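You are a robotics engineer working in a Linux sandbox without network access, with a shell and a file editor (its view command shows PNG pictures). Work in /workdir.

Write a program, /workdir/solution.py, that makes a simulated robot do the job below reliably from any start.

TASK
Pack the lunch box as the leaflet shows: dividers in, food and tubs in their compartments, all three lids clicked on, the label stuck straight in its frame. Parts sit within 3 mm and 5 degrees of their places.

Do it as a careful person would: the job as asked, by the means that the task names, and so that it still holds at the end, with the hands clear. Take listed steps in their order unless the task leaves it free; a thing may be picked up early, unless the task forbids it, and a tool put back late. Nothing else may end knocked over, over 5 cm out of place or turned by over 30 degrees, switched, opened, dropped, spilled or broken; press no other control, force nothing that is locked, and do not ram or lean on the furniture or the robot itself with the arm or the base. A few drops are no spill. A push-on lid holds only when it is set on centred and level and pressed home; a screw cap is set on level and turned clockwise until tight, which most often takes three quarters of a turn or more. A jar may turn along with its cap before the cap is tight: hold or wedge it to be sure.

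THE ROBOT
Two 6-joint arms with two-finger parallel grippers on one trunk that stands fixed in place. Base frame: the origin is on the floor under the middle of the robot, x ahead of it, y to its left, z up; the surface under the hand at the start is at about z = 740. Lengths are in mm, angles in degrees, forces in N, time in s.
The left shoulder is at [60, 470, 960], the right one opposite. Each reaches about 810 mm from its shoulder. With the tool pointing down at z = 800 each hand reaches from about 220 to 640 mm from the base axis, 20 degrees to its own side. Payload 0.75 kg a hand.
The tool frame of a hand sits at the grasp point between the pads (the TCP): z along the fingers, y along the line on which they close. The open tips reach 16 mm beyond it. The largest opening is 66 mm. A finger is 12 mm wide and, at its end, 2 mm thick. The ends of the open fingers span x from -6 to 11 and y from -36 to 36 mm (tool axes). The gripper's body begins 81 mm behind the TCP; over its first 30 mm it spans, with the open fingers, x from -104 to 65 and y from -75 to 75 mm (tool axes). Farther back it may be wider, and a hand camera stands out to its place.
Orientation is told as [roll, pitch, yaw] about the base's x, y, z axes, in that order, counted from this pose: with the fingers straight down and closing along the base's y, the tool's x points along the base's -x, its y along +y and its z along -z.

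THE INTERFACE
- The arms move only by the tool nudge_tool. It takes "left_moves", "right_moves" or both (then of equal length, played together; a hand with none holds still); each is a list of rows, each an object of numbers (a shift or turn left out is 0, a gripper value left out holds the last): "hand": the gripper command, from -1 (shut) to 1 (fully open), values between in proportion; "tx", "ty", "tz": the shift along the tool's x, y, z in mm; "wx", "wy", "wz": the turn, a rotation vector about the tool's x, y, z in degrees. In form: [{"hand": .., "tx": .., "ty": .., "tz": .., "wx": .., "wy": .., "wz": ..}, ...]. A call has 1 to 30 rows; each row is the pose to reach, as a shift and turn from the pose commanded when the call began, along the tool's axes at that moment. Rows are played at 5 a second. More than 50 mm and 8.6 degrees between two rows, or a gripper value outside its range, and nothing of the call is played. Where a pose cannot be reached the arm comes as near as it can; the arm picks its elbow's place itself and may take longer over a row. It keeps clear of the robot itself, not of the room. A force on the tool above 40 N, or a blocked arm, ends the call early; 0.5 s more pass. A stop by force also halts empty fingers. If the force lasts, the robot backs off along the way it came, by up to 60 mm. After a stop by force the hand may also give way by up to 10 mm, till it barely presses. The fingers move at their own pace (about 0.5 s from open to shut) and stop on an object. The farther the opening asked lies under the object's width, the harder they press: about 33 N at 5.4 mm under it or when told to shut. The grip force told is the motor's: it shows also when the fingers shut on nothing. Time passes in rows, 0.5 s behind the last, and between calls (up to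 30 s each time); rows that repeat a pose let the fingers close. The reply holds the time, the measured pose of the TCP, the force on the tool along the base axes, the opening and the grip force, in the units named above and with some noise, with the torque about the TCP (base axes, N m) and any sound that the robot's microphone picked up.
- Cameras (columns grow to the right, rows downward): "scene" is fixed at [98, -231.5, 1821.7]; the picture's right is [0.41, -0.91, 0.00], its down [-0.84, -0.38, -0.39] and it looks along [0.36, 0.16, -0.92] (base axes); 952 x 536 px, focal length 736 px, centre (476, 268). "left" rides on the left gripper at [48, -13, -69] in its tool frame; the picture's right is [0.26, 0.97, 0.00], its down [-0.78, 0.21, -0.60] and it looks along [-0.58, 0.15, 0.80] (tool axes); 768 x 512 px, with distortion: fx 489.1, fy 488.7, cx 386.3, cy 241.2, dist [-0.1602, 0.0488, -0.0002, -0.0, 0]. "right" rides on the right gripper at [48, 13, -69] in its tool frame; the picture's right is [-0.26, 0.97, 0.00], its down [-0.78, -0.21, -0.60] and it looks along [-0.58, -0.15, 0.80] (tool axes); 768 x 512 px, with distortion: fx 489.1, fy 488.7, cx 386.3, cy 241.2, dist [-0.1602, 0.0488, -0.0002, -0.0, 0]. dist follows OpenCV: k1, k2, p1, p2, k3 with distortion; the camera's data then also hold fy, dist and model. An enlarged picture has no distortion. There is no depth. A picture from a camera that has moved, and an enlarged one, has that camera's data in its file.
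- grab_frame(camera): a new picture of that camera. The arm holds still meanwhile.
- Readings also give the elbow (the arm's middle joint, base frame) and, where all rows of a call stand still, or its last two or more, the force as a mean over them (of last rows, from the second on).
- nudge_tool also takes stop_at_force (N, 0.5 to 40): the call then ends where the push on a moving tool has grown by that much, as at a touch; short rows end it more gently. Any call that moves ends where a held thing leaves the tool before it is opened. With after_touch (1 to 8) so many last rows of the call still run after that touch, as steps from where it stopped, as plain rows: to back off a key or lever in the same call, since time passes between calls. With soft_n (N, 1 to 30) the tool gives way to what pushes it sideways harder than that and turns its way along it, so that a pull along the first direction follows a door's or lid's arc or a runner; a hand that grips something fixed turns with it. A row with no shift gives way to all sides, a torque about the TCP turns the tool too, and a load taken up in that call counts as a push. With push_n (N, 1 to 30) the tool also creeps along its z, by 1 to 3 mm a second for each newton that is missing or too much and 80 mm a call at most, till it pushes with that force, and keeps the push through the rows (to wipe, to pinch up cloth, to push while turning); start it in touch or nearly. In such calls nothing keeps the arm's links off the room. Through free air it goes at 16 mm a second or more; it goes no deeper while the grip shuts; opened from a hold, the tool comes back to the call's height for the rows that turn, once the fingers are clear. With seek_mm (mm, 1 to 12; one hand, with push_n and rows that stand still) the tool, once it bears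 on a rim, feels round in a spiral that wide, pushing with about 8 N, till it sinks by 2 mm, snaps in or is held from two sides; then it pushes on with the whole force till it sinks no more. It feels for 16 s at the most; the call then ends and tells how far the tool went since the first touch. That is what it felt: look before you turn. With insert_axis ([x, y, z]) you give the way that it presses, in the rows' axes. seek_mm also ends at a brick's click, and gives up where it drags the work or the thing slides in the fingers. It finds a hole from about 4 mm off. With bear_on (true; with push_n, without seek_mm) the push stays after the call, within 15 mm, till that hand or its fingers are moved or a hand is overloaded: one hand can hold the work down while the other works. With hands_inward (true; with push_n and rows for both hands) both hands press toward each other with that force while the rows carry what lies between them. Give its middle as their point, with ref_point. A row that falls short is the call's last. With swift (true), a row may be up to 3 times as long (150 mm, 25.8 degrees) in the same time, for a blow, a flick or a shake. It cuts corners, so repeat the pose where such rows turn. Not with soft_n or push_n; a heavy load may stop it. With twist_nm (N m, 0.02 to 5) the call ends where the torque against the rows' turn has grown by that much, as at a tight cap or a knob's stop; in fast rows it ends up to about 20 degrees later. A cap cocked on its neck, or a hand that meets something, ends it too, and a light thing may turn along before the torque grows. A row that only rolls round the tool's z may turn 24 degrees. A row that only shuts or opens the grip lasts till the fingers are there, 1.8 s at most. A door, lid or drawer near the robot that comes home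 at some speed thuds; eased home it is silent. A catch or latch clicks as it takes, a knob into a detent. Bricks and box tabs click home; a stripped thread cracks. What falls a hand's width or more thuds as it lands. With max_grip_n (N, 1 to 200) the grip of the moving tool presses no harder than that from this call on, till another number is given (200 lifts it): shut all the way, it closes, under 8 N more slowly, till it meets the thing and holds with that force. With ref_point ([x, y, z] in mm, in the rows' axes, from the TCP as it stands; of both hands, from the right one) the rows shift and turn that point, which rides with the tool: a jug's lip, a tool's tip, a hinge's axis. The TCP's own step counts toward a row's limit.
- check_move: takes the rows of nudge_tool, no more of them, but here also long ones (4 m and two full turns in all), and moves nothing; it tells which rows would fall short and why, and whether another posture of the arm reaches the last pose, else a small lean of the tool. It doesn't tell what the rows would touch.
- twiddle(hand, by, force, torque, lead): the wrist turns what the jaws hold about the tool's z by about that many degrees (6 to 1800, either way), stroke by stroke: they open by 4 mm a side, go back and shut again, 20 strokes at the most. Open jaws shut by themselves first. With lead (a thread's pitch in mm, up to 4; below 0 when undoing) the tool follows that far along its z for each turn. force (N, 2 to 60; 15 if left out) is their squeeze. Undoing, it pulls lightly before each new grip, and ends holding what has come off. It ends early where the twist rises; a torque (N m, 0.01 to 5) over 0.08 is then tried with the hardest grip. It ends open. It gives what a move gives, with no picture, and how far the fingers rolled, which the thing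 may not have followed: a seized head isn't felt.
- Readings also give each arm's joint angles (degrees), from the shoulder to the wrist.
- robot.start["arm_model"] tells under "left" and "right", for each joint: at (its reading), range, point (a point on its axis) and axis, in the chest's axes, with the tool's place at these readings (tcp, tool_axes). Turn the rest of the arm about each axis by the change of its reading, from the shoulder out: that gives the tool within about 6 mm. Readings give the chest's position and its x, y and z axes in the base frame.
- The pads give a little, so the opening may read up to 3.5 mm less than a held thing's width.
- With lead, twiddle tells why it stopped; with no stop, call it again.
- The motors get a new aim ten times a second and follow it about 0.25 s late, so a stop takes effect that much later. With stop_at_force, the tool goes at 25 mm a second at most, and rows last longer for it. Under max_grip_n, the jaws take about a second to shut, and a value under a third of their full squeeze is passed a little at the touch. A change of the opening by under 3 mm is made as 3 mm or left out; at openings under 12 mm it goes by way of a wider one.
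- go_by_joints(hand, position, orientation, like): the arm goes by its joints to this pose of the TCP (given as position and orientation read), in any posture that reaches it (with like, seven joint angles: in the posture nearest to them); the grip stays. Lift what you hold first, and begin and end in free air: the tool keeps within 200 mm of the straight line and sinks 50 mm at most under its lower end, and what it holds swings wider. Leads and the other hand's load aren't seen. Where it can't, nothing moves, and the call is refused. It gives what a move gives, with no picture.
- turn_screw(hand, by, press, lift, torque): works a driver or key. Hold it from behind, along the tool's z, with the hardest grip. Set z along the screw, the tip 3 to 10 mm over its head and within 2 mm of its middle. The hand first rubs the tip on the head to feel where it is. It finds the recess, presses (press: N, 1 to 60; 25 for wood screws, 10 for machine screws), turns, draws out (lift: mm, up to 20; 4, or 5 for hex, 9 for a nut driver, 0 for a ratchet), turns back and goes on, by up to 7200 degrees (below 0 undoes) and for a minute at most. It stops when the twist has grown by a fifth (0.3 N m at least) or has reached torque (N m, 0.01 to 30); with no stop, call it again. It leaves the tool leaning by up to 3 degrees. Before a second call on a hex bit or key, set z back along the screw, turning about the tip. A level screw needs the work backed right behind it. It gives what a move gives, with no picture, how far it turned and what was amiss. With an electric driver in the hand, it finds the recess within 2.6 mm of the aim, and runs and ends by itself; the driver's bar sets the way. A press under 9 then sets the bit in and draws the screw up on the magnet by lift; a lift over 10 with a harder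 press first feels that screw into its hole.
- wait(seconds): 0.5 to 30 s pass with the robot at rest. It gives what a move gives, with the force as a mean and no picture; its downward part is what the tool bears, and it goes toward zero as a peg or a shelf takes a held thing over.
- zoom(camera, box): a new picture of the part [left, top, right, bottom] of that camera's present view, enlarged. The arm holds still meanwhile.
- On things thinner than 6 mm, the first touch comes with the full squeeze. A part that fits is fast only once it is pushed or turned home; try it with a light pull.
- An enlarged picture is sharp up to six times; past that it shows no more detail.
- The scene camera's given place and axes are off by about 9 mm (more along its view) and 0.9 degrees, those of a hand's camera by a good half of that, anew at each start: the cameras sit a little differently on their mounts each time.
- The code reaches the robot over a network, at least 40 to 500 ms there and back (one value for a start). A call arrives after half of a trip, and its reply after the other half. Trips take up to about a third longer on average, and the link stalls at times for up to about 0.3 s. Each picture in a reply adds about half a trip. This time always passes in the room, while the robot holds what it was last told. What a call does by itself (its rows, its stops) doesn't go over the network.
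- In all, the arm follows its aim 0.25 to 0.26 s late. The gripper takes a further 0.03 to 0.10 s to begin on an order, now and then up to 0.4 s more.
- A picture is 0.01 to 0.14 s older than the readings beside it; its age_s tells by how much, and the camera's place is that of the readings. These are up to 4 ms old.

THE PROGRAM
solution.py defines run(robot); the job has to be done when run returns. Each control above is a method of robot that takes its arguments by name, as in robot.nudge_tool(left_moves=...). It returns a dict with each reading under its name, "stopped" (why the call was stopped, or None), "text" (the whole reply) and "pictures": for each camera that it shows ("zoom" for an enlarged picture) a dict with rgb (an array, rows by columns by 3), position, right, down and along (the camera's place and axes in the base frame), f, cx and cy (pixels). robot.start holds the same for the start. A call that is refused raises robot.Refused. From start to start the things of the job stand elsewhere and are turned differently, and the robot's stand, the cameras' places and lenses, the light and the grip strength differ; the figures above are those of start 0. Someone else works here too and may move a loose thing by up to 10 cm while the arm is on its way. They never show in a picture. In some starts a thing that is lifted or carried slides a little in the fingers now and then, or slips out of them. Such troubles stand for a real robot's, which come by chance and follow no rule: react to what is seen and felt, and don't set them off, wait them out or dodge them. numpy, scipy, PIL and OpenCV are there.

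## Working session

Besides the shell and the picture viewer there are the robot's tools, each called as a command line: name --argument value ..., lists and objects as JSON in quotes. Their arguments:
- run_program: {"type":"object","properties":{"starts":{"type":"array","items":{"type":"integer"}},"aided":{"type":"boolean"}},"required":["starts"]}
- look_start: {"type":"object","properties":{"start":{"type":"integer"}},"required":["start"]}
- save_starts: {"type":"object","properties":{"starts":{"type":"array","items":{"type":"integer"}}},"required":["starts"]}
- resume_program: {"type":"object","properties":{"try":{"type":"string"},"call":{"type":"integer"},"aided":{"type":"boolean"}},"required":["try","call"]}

Start 0 reads:
time_s: 0.0
left_position: [357.5, 217.9, 1063.4]
left_orientation: [0.8, 0.9, -0.1]
left_ft_force: [-0.3, -0.7, 0.2]
left_ft_torque: [0.02, 0.01, 0.03]
left_width: 65.9
left_finger_force: 0.1
left_joint angles: [40.3, 6.8, 0.0, 80.8, 0.0, 93.6, 40.1]
left_elbow: [131.9, 409.1, 1251.1]
right_position: [340.1, -92.5, 1014.1]
right_orientation: [-1.0, 0.8, 0.4]
right_ft_force: [-0.4, 0.3, 0.8]
right_ft_torque: [-0.01, -0.05, -0.02]
right_width: 65.9
right_finger_force: 0.0
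right_joint angles: [53.4, 23.6, 0.0, 65.9, 0.0, 91.8, 53.0]
right_elbow: [163.9, -329.9, 1211.1]
chest position: [0.2, 0.1, 960.1]
chest axes: [[1.0, 0.0004, 0.0], [-0.0004, 1.0, 0.0], [0.0, 0.0, 1.0]]
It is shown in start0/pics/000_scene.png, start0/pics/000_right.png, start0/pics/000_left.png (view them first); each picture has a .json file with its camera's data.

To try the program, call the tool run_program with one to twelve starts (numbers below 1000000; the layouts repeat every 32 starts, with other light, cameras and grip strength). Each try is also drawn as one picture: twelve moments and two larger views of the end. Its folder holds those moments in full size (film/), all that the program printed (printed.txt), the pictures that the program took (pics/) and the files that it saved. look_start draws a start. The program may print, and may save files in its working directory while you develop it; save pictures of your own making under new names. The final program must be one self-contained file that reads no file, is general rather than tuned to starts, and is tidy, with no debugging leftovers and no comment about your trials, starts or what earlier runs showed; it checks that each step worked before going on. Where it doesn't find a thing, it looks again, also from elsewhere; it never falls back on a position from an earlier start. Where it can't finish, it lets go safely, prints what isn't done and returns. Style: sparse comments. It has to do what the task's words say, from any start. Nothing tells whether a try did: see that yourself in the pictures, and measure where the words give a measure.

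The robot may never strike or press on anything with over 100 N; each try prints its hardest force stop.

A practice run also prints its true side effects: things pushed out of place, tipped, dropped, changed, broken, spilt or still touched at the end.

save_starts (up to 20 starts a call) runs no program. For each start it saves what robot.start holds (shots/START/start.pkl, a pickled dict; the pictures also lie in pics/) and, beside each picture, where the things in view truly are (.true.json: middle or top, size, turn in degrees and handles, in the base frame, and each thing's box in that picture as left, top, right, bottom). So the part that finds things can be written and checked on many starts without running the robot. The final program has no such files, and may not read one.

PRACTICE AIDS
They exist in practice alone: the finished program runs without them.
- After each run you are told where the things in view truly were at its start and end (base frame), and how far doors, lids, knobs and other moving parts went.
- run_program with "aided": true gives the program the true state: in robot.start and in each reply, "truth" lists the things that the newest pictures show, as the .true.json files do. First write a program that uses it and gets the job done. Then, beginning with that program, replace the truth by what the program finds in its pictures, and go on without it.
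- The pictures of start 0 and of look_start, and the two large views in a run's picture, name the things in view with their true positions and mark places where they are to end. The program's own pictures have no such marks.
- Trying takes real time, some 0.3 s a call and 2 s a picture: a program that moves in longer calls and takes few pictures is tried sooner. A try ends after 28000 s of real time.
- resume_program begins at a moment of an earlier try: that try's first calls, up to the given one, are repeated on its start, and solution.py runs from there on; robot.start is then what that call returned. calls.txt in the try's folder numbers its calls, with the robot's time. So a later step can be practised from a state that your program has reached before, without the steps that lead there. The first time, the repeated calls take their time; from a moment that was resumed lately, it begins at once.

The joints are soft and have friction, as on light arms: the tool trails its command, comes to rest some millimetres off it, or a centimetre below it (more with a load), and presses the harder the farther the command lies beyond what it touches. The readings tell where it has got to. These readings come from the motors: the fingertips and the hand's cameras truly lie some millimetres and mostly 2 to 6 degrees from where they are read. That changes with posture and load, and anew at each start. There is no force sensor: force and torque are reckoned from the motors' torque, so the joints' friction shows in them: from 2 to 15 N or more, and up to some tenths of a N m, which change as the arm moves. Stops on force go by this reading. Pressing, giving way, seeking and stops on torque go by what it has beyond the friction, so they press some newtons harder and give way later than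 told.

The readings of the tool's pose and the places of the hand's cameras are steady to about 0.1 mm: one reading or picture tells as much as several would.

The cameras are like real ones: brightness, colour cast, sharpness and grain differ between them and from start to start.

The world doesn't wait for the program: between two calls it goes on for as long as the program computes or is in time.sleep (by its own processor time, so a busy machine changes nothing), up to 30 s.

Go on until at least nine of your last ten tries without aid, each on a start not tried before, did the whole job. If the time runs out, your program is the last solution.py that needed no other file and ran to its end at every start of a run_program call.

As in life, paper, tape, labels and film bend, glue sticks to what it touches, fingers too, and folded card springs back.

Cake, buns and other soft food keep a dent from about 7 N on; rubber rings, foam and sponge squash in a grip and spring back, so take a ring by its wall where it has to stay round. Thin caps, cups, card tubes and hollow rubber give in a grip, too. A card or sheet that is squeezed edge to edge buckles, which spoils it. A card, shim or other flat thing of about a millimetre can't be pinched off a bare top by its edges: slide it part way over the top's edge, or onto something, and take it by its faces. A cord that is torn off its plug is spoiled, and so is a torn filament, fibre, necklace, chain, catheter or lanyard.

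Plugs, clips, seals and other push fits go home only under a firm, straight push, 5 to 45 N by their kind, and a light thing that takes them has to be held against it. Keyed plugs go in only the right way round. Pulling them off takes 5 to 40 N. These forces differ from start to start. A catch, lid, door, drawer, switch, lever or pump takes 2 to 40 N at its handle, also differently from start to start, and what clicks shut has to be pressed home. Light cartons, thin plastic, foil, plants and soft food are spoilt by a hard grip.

```bash
cd /workdir && ls -laR . | head -50 && nproc && free -g && python3 -c "import sys, numpy, scipy, cv2, PIL; print(sys.version, numpy.__version__, scipy.__version__, cv2.__version__, PIL.__version__)"
```

```text
.:
total 16
drwxr-xr-x  4 agent agent 4096 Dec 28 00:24 .
drwxr-xr-x 22 root  root  4096 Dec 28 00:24 ..
drwxr-xr-x  2 agent agent 4096 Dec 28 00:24 pics
drwxr-xr-x  3 agent agent 4096 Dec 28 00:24 start0

./pics:
total 8
drwxr-xr-x 2 agent agent 4096 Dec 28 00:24 .
drwxr-xr-x 4 agent agent 4096 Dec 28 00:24 ..

./start0:
total 12
drwxr-xr-x 3 agent agent 4096 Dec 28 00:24 .
drwxr-xr-x 4 agent agent 4096 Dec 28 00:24 ..
drwxr-xr-x 2 agent agent 4096 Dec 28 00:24 pics

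./start0/pics:
total 1728
drwxr-xr-x 2 agent agent   4096 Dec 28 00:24 .
drwxr-xr-x 3 agent agent   4096 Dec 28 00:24 ..
-rw-r--r-- 1 agent agent    273 Jan  1  1970 000_left.json
-rw-r--r-- 1 agent agent 497122 Jan  1  1970 000_left.png
-rw-r--r-- 1 agent agent    273 Jan  1  1970 000_right.json
-rw-r--r-- 1 agent agent 488689 Jan  1  1970 000_right.png
-rw-r--r-- 1 agent agent    195 Jan  1  1970 000_scene.json
-rw-r--r-- 1 agent agent 757672 Jan  1  1970 000_scene.png
2
               total        used        free      shared  buff/cache   available
Mem:               3           0           3           0           0           3
Swap:              0           0           0
3.13.15 (main, Aug  5 2026, 12:25:43) [GCC 15.3.0] 2.3.5 1.16.1 4.12.0 12.3.0
```

View /workdir/start0/pics/000_scene.png

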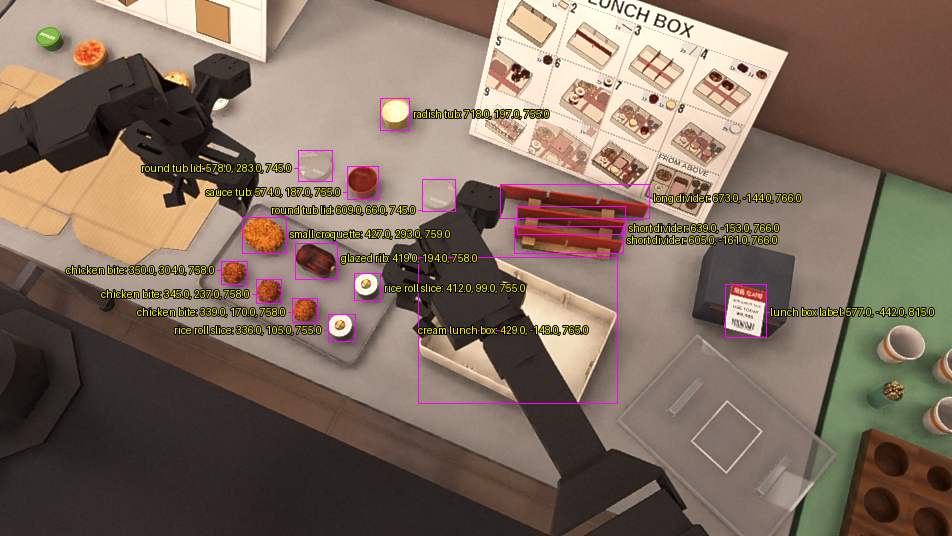

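View /workdir/start0/pics/000_right.png

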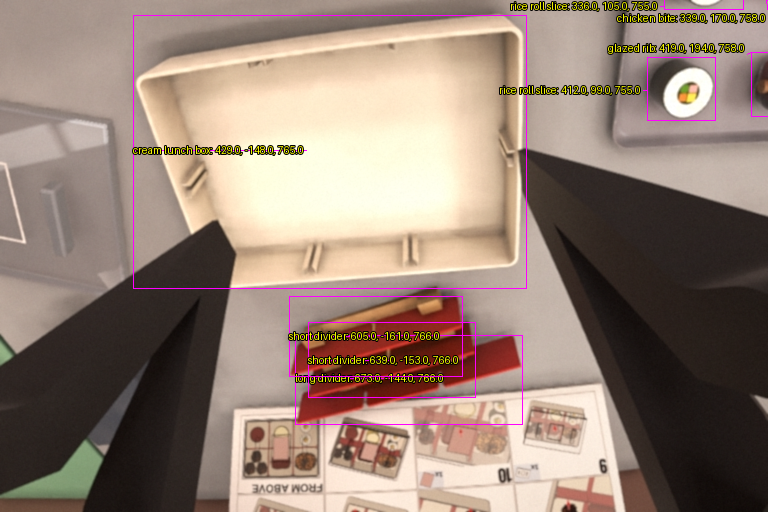

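View /workdir/start0/pics/000_left.png

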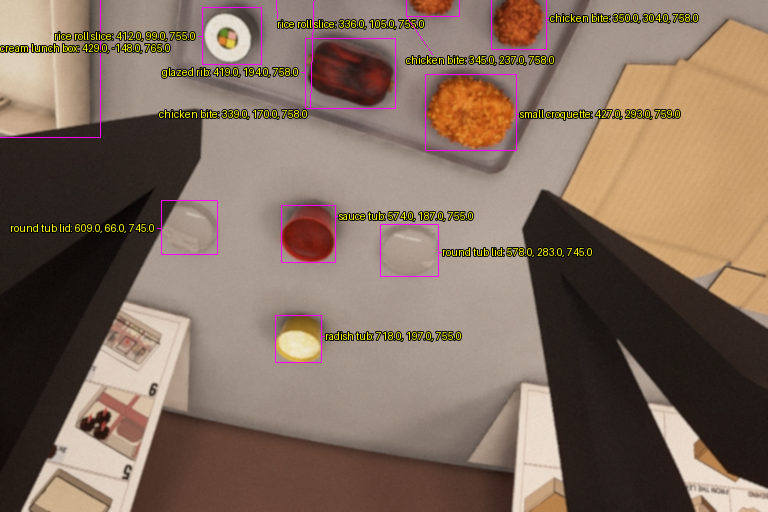

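save_starts --starts '[0,1,2,3,4,5,6,7,8,9,10,11,12,13,14,15]'

```text
shots/0: start.pkl, pics/000_scene.true.json, pics/000_right.true.json, pics/000_left.true.json
shots/1: start.pkl, pics/000_scene.true.json, pics/000_right.true.json, pics/000_left.true.json
shots/2: start.pkl, pics/000_scene.true.json, pics/000_right.true.json, pics/000_left.true.json
shots/3: start.pkl, pics/000_scene.true.json, pics/000_right.true.json, pics/000_left.true.json
shots/4: start.pkl, pics/000_scene.true.json, pics/000_right.true.json, pics/000_left.true.json
shots/5: start.pkl, pics/000_scene.true.json, pics/000_right.true.json, pics/000_left.true.json
shots/6: start.pkl, pics/000_scene.true.json, pics/000_right.true.json, pics/000_left.true.json
shots/7: start.pkl, pics/000_scene.true.json, pics/000_right.true.json, pics/000_left.true.json
shots/8: start.pkl, pics/000_scene.true.json, pics/000_right.true.json, pics/000_left.true.json
shots/9: start.pkl, pics/000_scene.true.json, pics/000_right.true.json, pics/000_left.true.json
shots/10: start.pkl, pics/000_scene.true.json, pics/000_right.true.json, pics/000_left.true.json
shots/11: start.pkl, pics/000_scene.true.json, pics/000_right.true.json, pics/000_left.true.json
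shots/12: start.pkl, pics/000_scene.true.json, pics/000_right.true.json, pics/000_left.true.json
shots/13: start.pkl, pics/000_scene.true.json, pics/000_right.true.json, pics/000_left.true.json
shots/14: start.pkl, pics/000_scene.true.json, pics/000_right.true.json, pics/000_left.true.json
shots/15: start.pkl, pics/000_scene.true.json, pics/000_right.true.json, pics/000_left.true.json
```

```bash
cd /workdir && cat start0/pics/*.json; ls -R shots | head -30; ls pics | head
```

```text
{"position": [310.6, 203.7, 1133.3], "right": [-0.2528, 0.9673, 0.0163], "down": [0.7857, 0.1954, 0.5869], "along": [0.5646, 0.1612, -0.8095], "f": 489.1, "cx": 386.3, "cy": 241.2, "fy": 488.7, "dist": [-0.1602, 0.0488, -0.0002, -0.0, 0], "model": "radial", "age_s": 0.033}{"position": [293.1, -78.7, 1083.5], "right": [0.2507, 0.9678, -0.0225], "down": [0.7849, -0.1897, 0.59], "along": [0.5667, -0.1655, -0.8071], "f": 489.1, "cx": 386.3, "cy": 241.2, "fy": 488.7, "dist": [-0.1602, 0.0488, -0.0002, -0.0, 0], "model": "radial", "age_s": 0.041}{"position": [98.0, -231.5, 1821.7], "right": [0.4113, -0.9115, 0.0], "down": [-0.839, -0.3786, -0.3907], "along": [0.3561, 0.1607, -0.9205], "f": 736.3, "cx": 476.0, "cy": 268.0, "age_s": 0.114}shots:
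0
1
10
11
12
13
14
15
2
3
4
5
6
7
8
9

shots/0:
pics
start.pkl

shots/0/pics:
000_left.json
000_left.png
000_left.true.json
000_right.json
000_right.png
000_right.true.json
000_scene.json
```

save_starts --starts '[16,17,18,19,20,21,22,23,24,25,26,27,28,29,30,31]'

```text
shots/16: start.pkl, pics/000_scene.true.json, pics/000_right.true.json, pics/000_left.true.json
shots/17: start.pkl, pics/000_scene.true.json, pics/000_right.true.json, pics/000_left.true.json
shots/18: start.pkl, pics/000_scene.true.json, pics/000_right.true.json, pics/000_left.true.json
shots/19: start.pkl, pics/000_scene.true.json, pics/000_right.true.json, pics/000_left.true.json
shots/20: start.pkl, pics/000_scene.true.json, pics/000_right.true.json, pics/000_left.true.json
shots/21: start.pkl, pics/000_scene.true.json, pics/000_right.true.json, pics/000_left.true.json
shots/22: start.pkl, pics/000_scene.true.json, pics/000_right.true.json, pics/000_left.true.json
shots/23: start.pkl, pics/000_scene.true.json, pics/000_right.true.json, pics/000_left.true.json
shots/24: start.pkl, pics/000_scene.true.json, pics/000_right.true.json, pics/000_left.true.json
shots/25: start.pkl, pics/000_scene.true.json, pics/000_right.true.json, pics/000_left.true.json
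shots/26: start.pkl, pics/000_scene.true.json, pics/000_right.true.json, pics/000_left.true.json
shots/27: start.pkl, pics/000_scene.true.json, pics/000_right.true.json, pics/000_left.true.json
shots/28: start.pkl, pics/000_scene.true.json, pics/000_right.true.json, pics/000_left.true.json
shots/29: start.pkl, pics/000_scene.true.json, pics/000_right.true.json, pics/000_left.true.json
shots/30: start.pkl, pics/000_scene.true.json, pics/000_right.true.json, pics/000_left.true.json
shots/31: start.pkl, pics/000_scene.true.json, pics/000_right.true.json, pics/000_left.true.json
```

```bash
cd /workdir && cat shots/0/pics/000_scene.true.json; echo; python3 -c "
import pickle
s=pickle.load(open('shots/0/start.pkl','rb'))
for k,v in s.items():
    if k=='pictures':
        for c,p in v.items(): print(c,{a:(b if a!='rgb' else b.shape) for a,b in p.items()})
    else: print(k,':',v)
"
```

```text
{"time_s": 0.0, "things": [{"name": "cream lunch box", "centre": [429.0, -148.0, 765.0], "size": [246.0, 177.0, 50.0], "yaw": -93.0, "tilt": 0, "foot_top_z": [740.0, 790.0], "box": [418, 257, 617, 403]}, {"name": "long divider", "centre": [673.0, -144.0, 766.0], "size": [239.0, 3.0, 40.0], "yaw": -76.0, "tilt": 0, "foot_top_z": [746.0, 786.0], "box": [500, 184, 649, 218]}, {"name": "short divider", "centre": [605.0, -161.0, 766.0], "size": [170.0, 3.0, 40.0], "yaw": -76.0, "tilt": 0, "foot_top_z": [746.0, 786.0], "box": [514, 226, 623, 253]}, {"name": "short divider", "centre": [639.0, -153.0, 766.0], "size": [170.0, 3.0, 40.0], "yaw": -76.0, "tilt": 0, "foot_top_z": [746.0, 786.0], "box": [517, 206, 625, 234]}, {"name": "small croquette", "centre": [427.0, 293.0, 759.0], "size": [67.0, 46.0, 30.0], "yaw": -94.0, "tilt": 0, "foot_top_z": [744.0, 774.0], "box": [242, 217, 286, 253]}, {"name":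 "glazed rib", "centre": [419.0, 194.0, 758.0], "size": [63.0, 38.0, 28.0], "yaw": -94.0, "tilt": 0, "foot_top_z": [744.0, 772.0], "box": [295, 243, 337, 279]}, {"name": "rice roll slice", "centre": [412.0, 99.0, 755.0], "size": [37.0, 37.0, 22.0], "yaw": -94.0, "tilt": 0, "foot_top_z": [744.0, 766.0], "box": [354, 273, 380, 300]}, {"name": "rice roll slice", "centre": [336.0, 105.0, 755.0], "size": [37.0, 37.0, 22.0], "yaw": -94.0, "tilt": 0, "foot_top_z": [744.0, 766.0], "box": [328, 314, 355, 341]}, {"name": "chicken bite", "centre": [350.0, 304.0, 758.0], "size": [32.0, 34.0, 28.0], "yaw": -94.0, "tilt": 0, "foot_top_z": [744.0, 772.0], "box": [221, 261, 247, 284]}, {"name": "chicken bite", "centre": [345.0, 237.0, 758.0], "size": [32.0, 34.0, 28.0], "yaw": -94.0, "tilt": 0, "foot_top_z": [744.0, 772.0], "box": [256, 279, 281, 303]}, {"name": "chicken bite", "centre": [339.0, 170.0, 758.0], "size": [32.0, 34.0, 28.0], "yaw": -94.0, "tilt": 0, "foot_top_z": [744.0, 772.0], "box": [292, 298, 317, 322]}, {"name": "radish tub", "centre": [718.0, 197.0, 755.0], "size": [50.0, 50.0, 30.0], "yaw": 111.0, "tilt": 0, "foot_top_z": [740.0, 770.0], "box": [380, 98, 409, 130]}, {"name": "sauce tub", "centre": [574.0, 187.0, 755.0], "size": [50.0, 50.0, 30.0], "yaw": 140.0, "tilt": 0, "foot_top_z": [740.0, 770.0], "box": [347, 166, 378, 199]}, {"name": "lunch box label", "centre": [577.0, -442.0, 815.0], "size": [50.0, 70.0, 0.0], "yaw": -83.0, "tilt": 0, "foot_top_z": [815.0, 816.0], "box": [725, 284, 766, 337]}, {"name": "round tub lid", "centre": [609.0, 66.0, 745.0], "size": [58.0, 58.0, 11.0], "yaw": 114.0, "tilt": 0, "foot_top_z": [740.0, 751.0], "box": [422, 179, 455, 211]}, {"name": "round tub lid", "centre": [578.0, 283.0, 745.0], "size": [58.0, 58.0, 11.0], "yaw": -166.0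, "tilt": 0, "foot_top_z": [740.0, 751.0], "box": [298, 150, 332, 181]}]}
stopped : None
text : time_s: 0.0
left_position: [357.5, 217.9, 1063.4]
left_orientation: [0.8, 0.9, -0.1]
left_ft_force: [-0.3, -0.7, 0.2]
left_ft_torque: [0.02, 0.01, 0.03]
left_width: 65.9
left_finger_force: 0.1
left_joint angles: [40.3, 6.8, 0.0, 80.8, 0.0, 93.6, 40.1]
left_elbow: [131.9, 409.1, 1251.1]
right_position: [340.1, -92.5, 1014.1]
right_orientation: [-1.0, 0.8, 0.4]
right_ft_force: [-0.4, 0.3, 0.8]
right_ft_torque: [-0.01, -0.05, -0.02]
right_width: 65.9
right_finger_force: 0.0
right_joint angles: [53.4, 23.6, 0.0, 65.9, 0.0, 91.8, 53.0]
right_elbow: [163.9, -329.9, 1211.1]
chest position: [0.2, 0.1, 960.1]
chest axes: [[1.0, 0.0004, 0.0], [-0.0004, 1.0, 0.0], [0.0, 0.0, 1.0]]
time_s : 0.0
left_position : [357.5, 217.9, 1063.4]
left_orientation : [0.8, 0.9, -0.1]
left_ft_force : [-0.3, -0.7, 0.2]
left_ft_torque : [0.02, 0.01, 0.03]
left_width : 65.9
left_finger_force : 0.1
left_joint angles : [40.3, 6.8, 0.0, 80.8, 0.0, 93.6, 40.1]
left_elbow : [131.9, 409.1, 1251.1]
right_position : [340.1, -92.5, 1014.1]
right_orientation : [-1.0, 0.8, 0.4]
right_ft_force : [-0.4, 0.3, 0.8]
right_ft_torque : [-0.01, -0.05, -0.02]
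right_width : 65.9
right_finger_force : 0.0
right_joint angles : [53.4, 23.6, 0.0, 65.9, 0.0, 91.8, 53.0]
right_elbow : [163.9, -329.9, 1211.1]
chest position : [0.2, 0.1, 960.1]
chest axes : [[1.0, 0.0004, 0.0], [-0.0004, 1.0, 0.0], [0.0, 0.0, 1.0]]
scene {'position': array([  98. , -231.5, 1821.7]), 'right': array([ 0.4113, -0.9115,  0.    ]), 'down': array([-0.839 , -0.3786, -0.3907]), 'along': array([ 0.3561,  0.1607, -0.9205]), 'f': 736.3, 'cx': 476.0, 'cy': 268.0, 'age_s': 0.114, 'rgb': (536, 952, 3)}
right {'position': array([ 293.1,  -78.7, 1083.5]), 'right': array([ 0.2507,  0.9678, -0.0225]), 'down': array([ 0.7849, -0.1897,  0.59  ]), 'along': array([ 0.5667, -0.1655, -0.8071]), 'f': 489.1, 'cx': 386.3, 'cy': 241.2, 'fy': 488.7, 'dist': array([-0.1602,  0.0488, -0.0002, -0.    ,  0.    ]), 'model': 'radial', 'age_s': 0.041, 'rgb': (512, 768, 3)}
left {'position': array([ 310.6,  203.7, 1133.3]), 'right': array([-0.2528,  0.9673,  0.0163]), 'down': array([0.7857, 0.1954, 0.5869]), 'along': array([ 0.5646,  0.1612, -0.8095]), 'f': 489.1, 'cx': 386.3, 'cy': 241.2, 'fy': 488.7, 'dist': array([-0.1602,  0.0488, -0.0002, -0.    ,  0.    ]), 'model': 'radial', 'age_s': 0.033, 'rgb': (512, 768, 3)}
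arm_model : {'left': {'at': [40.32, 6.8, 0.0, 80.83, 0.0, 93.6, 40.12], 'range': [[-175.0, 175.0], [-104.0, 70.0], [0.0, 0.0], [2.0, 178.0], [-175.0, 175.0], [-105.0, 126.0], [-175.0, 175.0]], 'point': [[60.0, 470.0, -48.1], [60.0, 470.0, 0.0], [60.0, 470.0, 0.0], [132.2, 408.8, 290.8], [284.5, 279.5, 299.1], [360.7, 214.8, 303.2], [359.0, 216.3, 198.5]], 'axis': [[0.0, 0.0, -1.0], [0.647, 0.7625, 0.0], [0.0, 0.0, 0.0], [0.647, 0.7625, 0.0], [-0.7618, 0.6465, -0.0413], [0.647, 0.7625, 0.0001], [0.0164, -0.014, 0.9998]], 'slides': [False, False, False, False, False, False, False], 'tcp': [357.5, 217.6, 103.5], 'tool_axes': [[-0.9999, 0.0025, 0.0156], [0.0027, 0.9999, 0.0139], [-0.0156, 0.014, -0.9998]]}, 'right': {'at': [53.41, 23.57, 0.0, 65.94, 0.04, 91.81, 53.02], 'range': [[-175.0, 175.0], [-104.0, 70.0], [0.0, 0.0], [2.0, 178.0], [-175.0, 175.0], [-105.0, 126.0], [-175.0, 175.0]], 'point': [[60.0, -470.0, -48.0], [60.0, -470.0, 0.0], [60.0, -470.0, 0.0], [164.0, -329.9, 251.2], [283.2, -169.3, 252.9], [342.8, -89.0, 253.8], [341.4, -90.9, 149.1]], 'axis': [[0.0, 0.0, 1.0], [-0.8029, 0.5961, 0.0], [0.0, 0.0, 0.0], [-0.8029, 0.5961, 0.0], [0.596, 0.8029, 0.0087], [-0.8029, 0.5961, 0.0007], [-0.0142, -0.018, -0.9997]], 'slides': [False, False, False, False, False, False, False], 'tcp': [340.1, -92.6, 54.1], 'tool_axes': [[-0.9999, -0.0059, 0.0135], [-0.0062, 0.9998, -0.0179], [-0.0134, -0.018, -0.9997]]}}
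```

```bash
mkdir -p /workdir/dev /workdir/v && cd /workdir && cat > dev/sheet.py <<'EOF'
import pickle, numpy as np, cv2, sys
def sheet(imgs, cols, scale=1.0, labels=None):
    h=max(i.shape[0] for i in imgs); w=max(i.shape[1] for i in imgs)
    rows=(len(imgs)+cols-1)//cols
    out=np.zeros((rows*h,cols*w,3),np.uint8)
    for k,i in enumerate(imgs):
        if i.ndim==2: i=np.dstack([i]*3)
        i=np.ascontiguousarray(i)
        if labels: cv2.putText(i,str(labels[k]),(5,25),0,0.8,(0,255,0),2)
        out[(k//cols)*h:(k//cols)*h+i.shape[0],(k%cols)*w:(k%cols)*w+i.shape[1]]=i
    return cv2.resize(out,None,fx=scale,fy=scale,interpolation=cv2.INTER_AREA)
def save(p,rgb): cv2.imwrite(p,rgb[...,::-1] if rgb.ndim==3 else rgb)
if __name__=='__main__':
    for g in range(4):
        ims=[pickle.load(open(f'shots/{s}/start.pkl','rb'))['pictures']['scene']['rgb'].copy() for s in range(g*8,g*8+8)]
        save(f'v/scenes{g}.png',sheet(ims,2,0.8,list(range(g*8,g*8+8))))
EOF
python3 dev/sheet.py
cat > solution.py <<'EOF'
import numpy as np
def run(robot):
    r = robot.nudge_tool(right_moves=[{"ty": -40*k, "tz": -5*k} for k in range(1,7)], left_moves=[{"ty": 30*k, "tx": 15*k} for k in range(1,7)])
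    print(r["text"])
    print({k: type(v) for k, v in r.items()}, list(r["pictures"]))
    r = robot.zoom(camera="scene", box=[460, 0, 800, 230]); print(r["text"], {k:(v if k!='rgb' else v.shape) for k,v in r["pictures"]["zoom"].items()})
    for b in ([490,0,650,90],[630,10,790,120],[470,50,630,140],[610,80,770,170],[465,100,625,190],[580,130,740,220]):
        r = robot.zoom(camera="scene", box=b)
    for b in ([490,170,660,270],[410,250,630,410],[680,240,810,350],[610,330,840,536],[290,90,470,220],[200,200,400,370]):
        r = robot.zoom(camera="scene", box=b)
EOF
```

```text
(no output)
```

run_program --starts '[0]'

```text
start 0: the program ran to its end; ended at 8 s after 14 calls; force stops 0; side effects: none; picture: runs/003_start0/film.png
truly, at the start (base frame, mm): cream lunch box middle [429.0, -148.0, 765.0], turned -93.0 degrees; long divider middle [673.0, -144.0, 766.0], turned -76.0 degrees; short divider middle [605.0, -161.0, 766.0], turned -76.0 degrees; short divider middle [639.0, -153.0, 766.0], turned -76.0 degrees; small croquette middle [427.0, 293.0, 759.0], turned -94.0 degrees; glazed rib middle [419.0, 194.0, 758.0], turned -94.0 degrees; rice roll slice middle [412.0, 99.0, 755.0], turned -94.0 degrees; rice roll slice middle [336.0, 105.0, 755.0], turned -94.0 degrees; chicken bite middle [350.0, 304.0, 758.0], turned -94.0 degrees; chicken bite middle [345.0, 237.0, 758.0], turned -94.0 degrees; chicken bite middle [339.0, 170.0, 758.0], turned -94.0 degrees; radish tub middle [718.0, 197.0, 755.0], turned 111.0 degrees; sauce tub middle [574.0, 187.0, 755.0], turned 140.0 degrees; lunch box label middle [577.0, -442.0, 815.0], turned -83.0 degrees; round tub lid middle [609.0, 66.0, 745.0], turned 114.0 degrees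; round tub lid middle [578.0, 283.0, 745.0], turned -166.0 degrees
truly, at the end (base frame, mm): cream lunch box middle [429.0, -148.0, 765.0], turned -93.0 degrees; long divider middle [673.0, -144.0, 766.0], turned -76.0 degrees; short divider middle [605.0, -161.0, 766.0], turned -76.0 degrees; short divider middle [639.0, -153.0, 766.0], turned -76.0 degrees; small croquette middle [427.0, 293.0, 759.0], turned -94.0 degrees; glazed rib middle [419.0, 194.0, 758.0], turned -94.0 degrees; rice roll slice middle [412.0, 99.0, 755.0], turned -94.0 degrees; rice roll slice middle [336.0, 105.0, 755.0], turned -94.0 degrees; chicken bite middle [350.0, 304.0, 758.0], turned -94.0 degrees; chicken bite middle [345.0, 237.0, 758.0], turned -94.0 degrees; chicken bite middle [339.0, 170.0, 758.0], turned -94.0 degrees; radish tub middle [718.0, 197.0, 755.0], turned 111.0 degrees; sauce tub middle [574.0, 187.0, 755.0], turned 140.0 degrees; lunch box label middle [577.0, -442.0, 815.0], turned -83.0 degrees; round tub lid middle [609.0, 66.0, 745.0], turned 114.0 degrees; round tub lid middle [578.0, 283.0, 745.0], turned -166.0 degrees
time_s: 1.9
left_position: [269.4, 394.0, 1068.3]
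left_orientation: [0.3, 0.7, 0.0]
left_ft_force: [2.9, -2.5, 1.9]
left_ft_torque: [-0.06, -0.08, 0.07]
left_width: 65.9
left_finger_force: 0.0
left_joint angles: [20.0, -25.3, 0.0, 113.1, 0.0, 92.9, 19.9]
left_elbow: [-10.1, 495.1, 1256.9]
right_position: [342.2, -331.2, 1046.6]
right_orientation: [-0.3, 0.9, 0.2]
right_ft_force: [4.6, 3.2, 1.1]
right_ft_torque: [0.04, -0.11, -0.07]
right_width: 65.9
right_finger_force: 0.0
right_joint angles: [26.1, -7.8, 0.0, 101.4, 0.1, 87.4, 25.9]
right_elbow: [75.9, -462.0, 1265.2]
left joints allow a turn about the tool's z of: [190.0, -150.0]
right joints allow a turn about the tool's z of: [150.0, -200.0]
chest position: [0.2, 0.1, 960.1]
chest axes: [[1.0, 0.0, 0.0], [0.0, 1.0, 0.0], [0.0, 0.0, 1.0]]
{'stopped': <class 'NoneType'>, 'text': <class 'str'>, 'time_s': <class 'float'>, 'left_position': <class 'list'>, 'left_orientation': <class 'list'>, 'left_ft_force': <class 'list'>, 'left_ft_torque': <class 'list'>, 'left_width': <class 'float'>, 'left_finger_force': <class 'float'>, 'left_joint angles': <class 'list'>, 'left_elbow': <class 'list'>, 'right_position': <class 'list'>, 'right_orientation': <class 'list'>, 'right_ft_force': <class 'list'>, 'right_ft_torque': <class 'list'>, 'right_width': <class 'float'>, 'right_finger_force': <class 'float'>, 'right_joint angles': <class 'list'>, 'right_elbow': <class 'list'>, "left joints allow a turn about the tool's z of": <class 'list'>, "right joints allow a turn about the tool's z of": <class 'list'>, 'chest position': <class 'list'>, 'chest axes': <class 'list'>, 'pictures': <class 'dict'>} []
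2.33 times; it has an f, cx and cy of its own {'position': array([  98. , -231.5, 1821.7]), 'right': array([ 0.4113, -0.9115,  0.    ]), 'down': array([-0.839 , -0.3786, -0.3907]), 'along': array([ 0.3561,  0.1607, -0.9205]), 'f': 1716.0, 'cx': 117.1, 'cy': 624.6, 'age_s': 0.084, 'rgb': (536, 952, 3)}
```

View /workdir/v/scenes0.png

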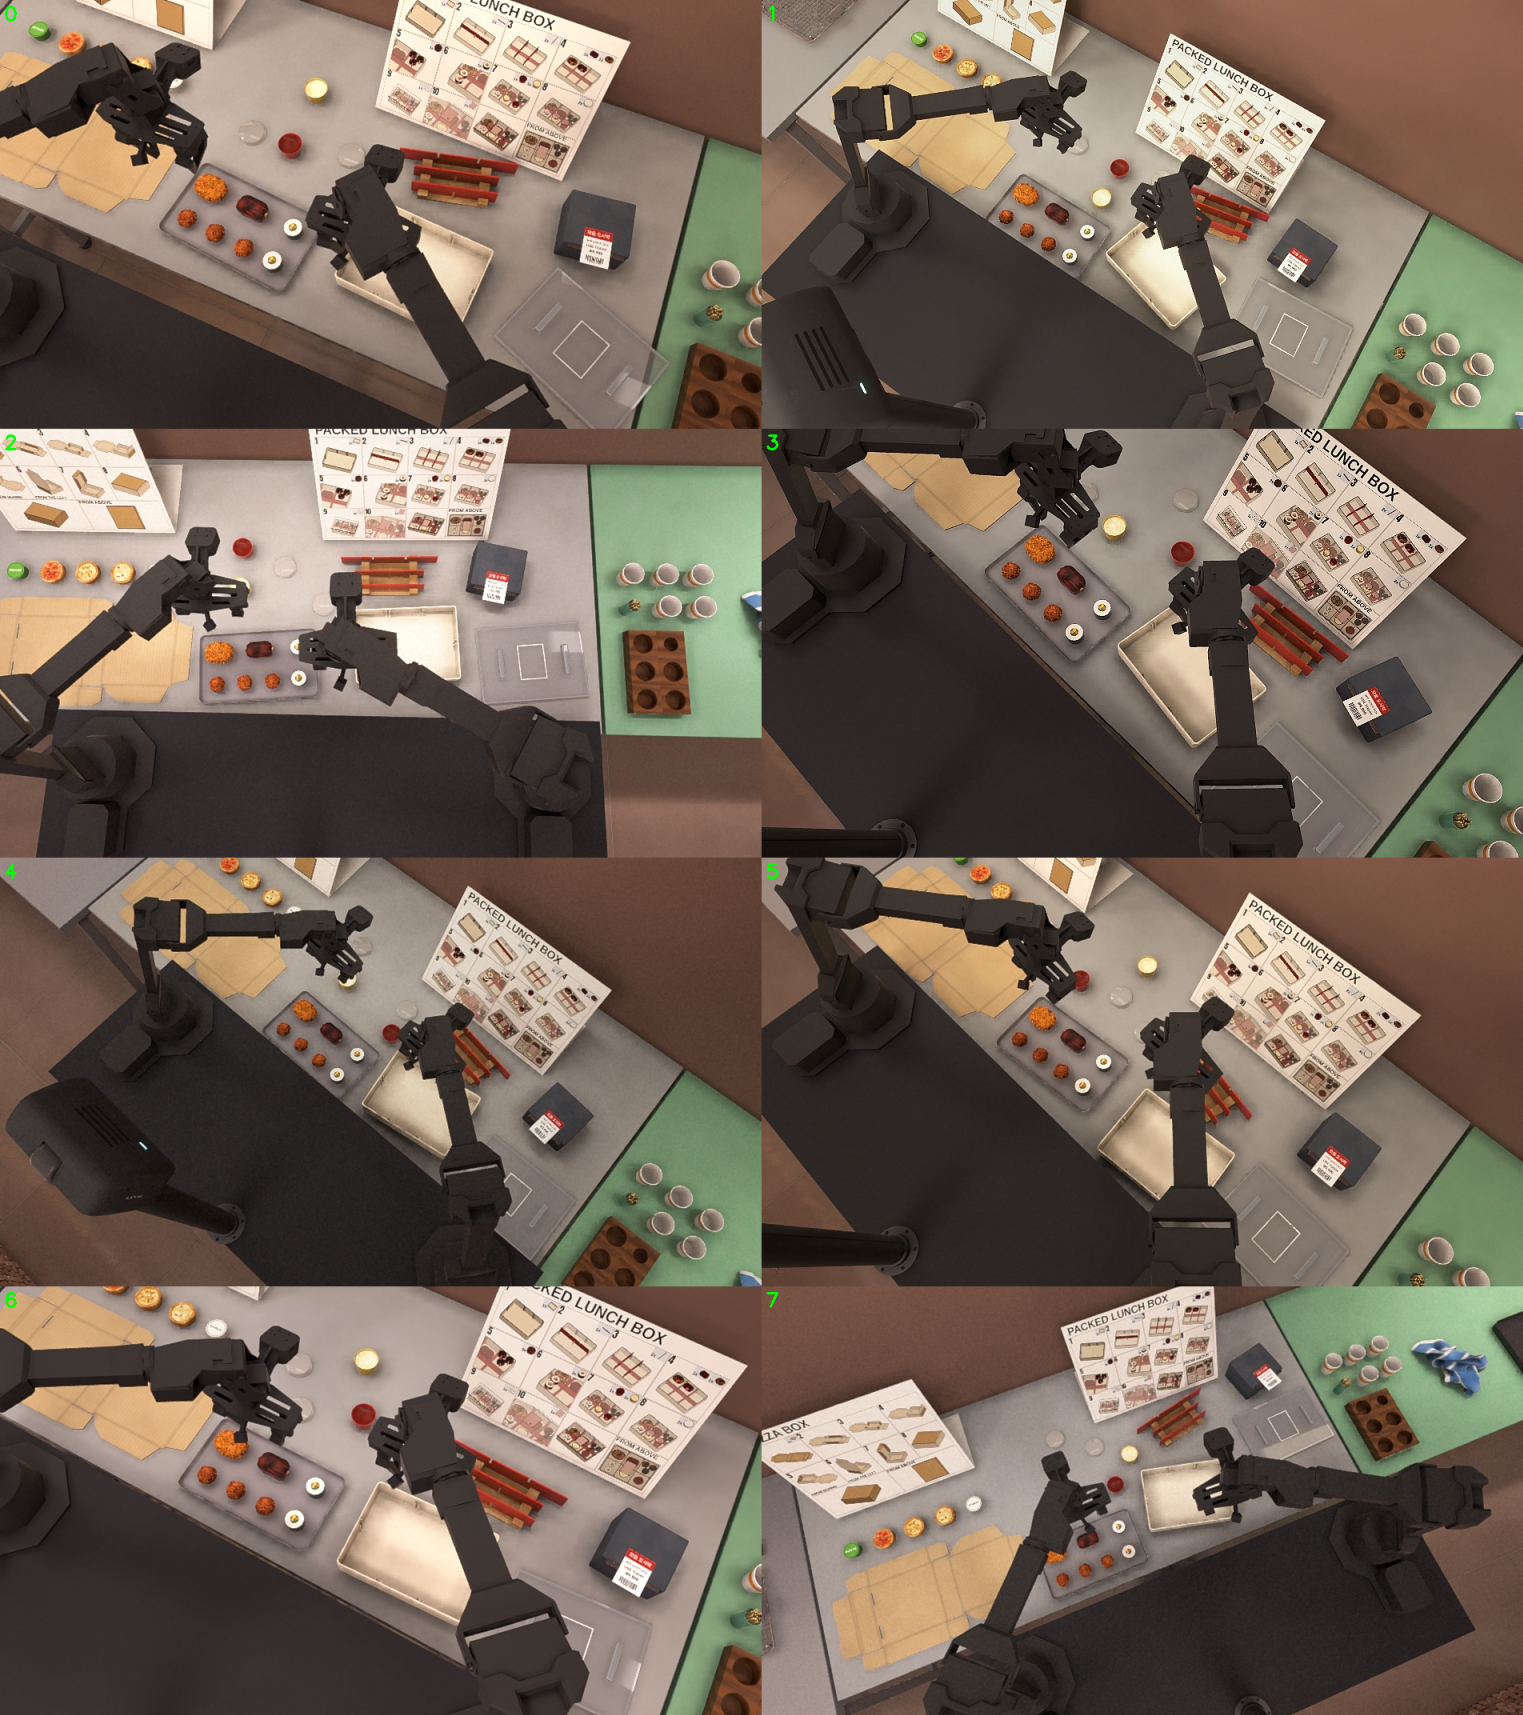

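```bash
cd /workdir && ls runs/003_start0 runs/003_start0/pics; cat runs/003_start0/calls.txt | head -5; python3 - <<'EOF'
import json,glob,collections,numpy as np
d=collections.defaultdict(list)
for s in range(32):
    seen={}
    for c in ('scene','left','right'):
        for t in json.load(open(f'shots/{s}/pics/000_{c}.true.json'))['things']:
            seen[(t['name'],tuple(t['centre']))]=t
    for t in seen.values(): d[t['name']].append(t['centre']+[t['yaw']]+t['size'])
np.set_printoptions(suppress=True,linewidth=200)
for n,v in d.items():
    v=np.array(v); print(n,len(v),v.min(0),v.max(0))
EOF
```

```text
runs/003_start0:
calls.txt
film
film.png
pics
printed.txt
solution.py

runs/003_start0/pics:
000_left.json
000_left.png
000_right.json
000_right.png
000_scene.json
000_scene.png
002_zoom.json
002_zoom.png
003_zoom.json
003_zoom.png
004_zoom.json
004_zoom.png
005_zoom.json
005_zoom.png
006_zoom.json
006_zoom.png
007_zoom.json
007_zoom.png
008_zoom.json
008_zoom.png
010_zoom.json
010_zoom.png
011_zoom.json
011_zoom.png
012_zoom.json
012_zoom.png
013_zoom.json
013_zoom.png
014_zoom.json
014_zoom.png
015_zoom.json
015_zoom.png
1 1.9 s nudge_tool
2 2.2 s zoom
3 2.7 s zoom
4 3.2 s zoom
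5 3.7 s zoom
cream lunch box 32 [ 297. -255.  765. -174.  246.  177.   50.] [456.  -5. 765. 175. 246. 177.  50.]
long divider 32 [ 514. -287.  766. -102.  239.    3.   40.] [674.   4. 766. -69. 239.   3.  40.]
short divider 64 [ 446. -285.  766. -102.  170.    3.   40.] [639.   4. 766. -69. 170.   3.  40.]
small croquette 32 [291. 163. 759. -98.  67.  46.  30.] [427. 397. 759. -82.  67.  46.  30.]
glazed rib 32 [299.  63. 758. -98.  63.  38.  28.] [423. 297. 758. -82.  63.  38.  28.]
rice roll slice 64 [228. -32. 755. -98.  37.  37.  22.] [425. 203. 755. -82.  37.  37.  22.]
chicken bite 96 [213.  38. 758. -98.  32.  34.  28.] [350. 392. 758. -82.  32.  34.  28.]
radish tub 32 [ 356.  -76.  755. -131.   50.   50.   30.] [718. 464. 755. 167.  50.  50.  30.]
sauce tub 32 [ 415.  -38.  755. -176.   50.   50.   30.] [708. 356. 755. 174.  50.  50.  30.]
lunch box label 32 [ 447. -554.  815. -124.   50.   70.    0.] [ 647. -235.  815.  -56.   50.   70.    0.]
round tub lid 64 [ 430.  -43.  745. -180.   58.   58.   11.] [733. 373. 745. 178.  58.  58.  11.]
```

```bash
cd /workdir && cat > dev/m.py <<'EOF'
import sys,cv2,numpy as np
sys.path.insert(0,'/workdir/dev')
from sheet import sheet,save
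# usage: m.py out cols scale files...
out,cols,scale=sys.argv[1],int(sys.argv[2]),float(sys.argv[3])
fs=sys.argv[4:]
save(out,sheet([cv2.imread(f)[...,::-1].copy() for f in fs],cols,scale,[f.split('/')[-1][:-4] for f in fs]))
EOF
P=runs/003_start0/pics; python3 dev/m.py v/a.png 2 1 $P/00[3-8]_zoom.png;  python3 dev/m.py v/b.png 2 1 $P/01[0-5]_zoom.png
```

```text
(no output)
```

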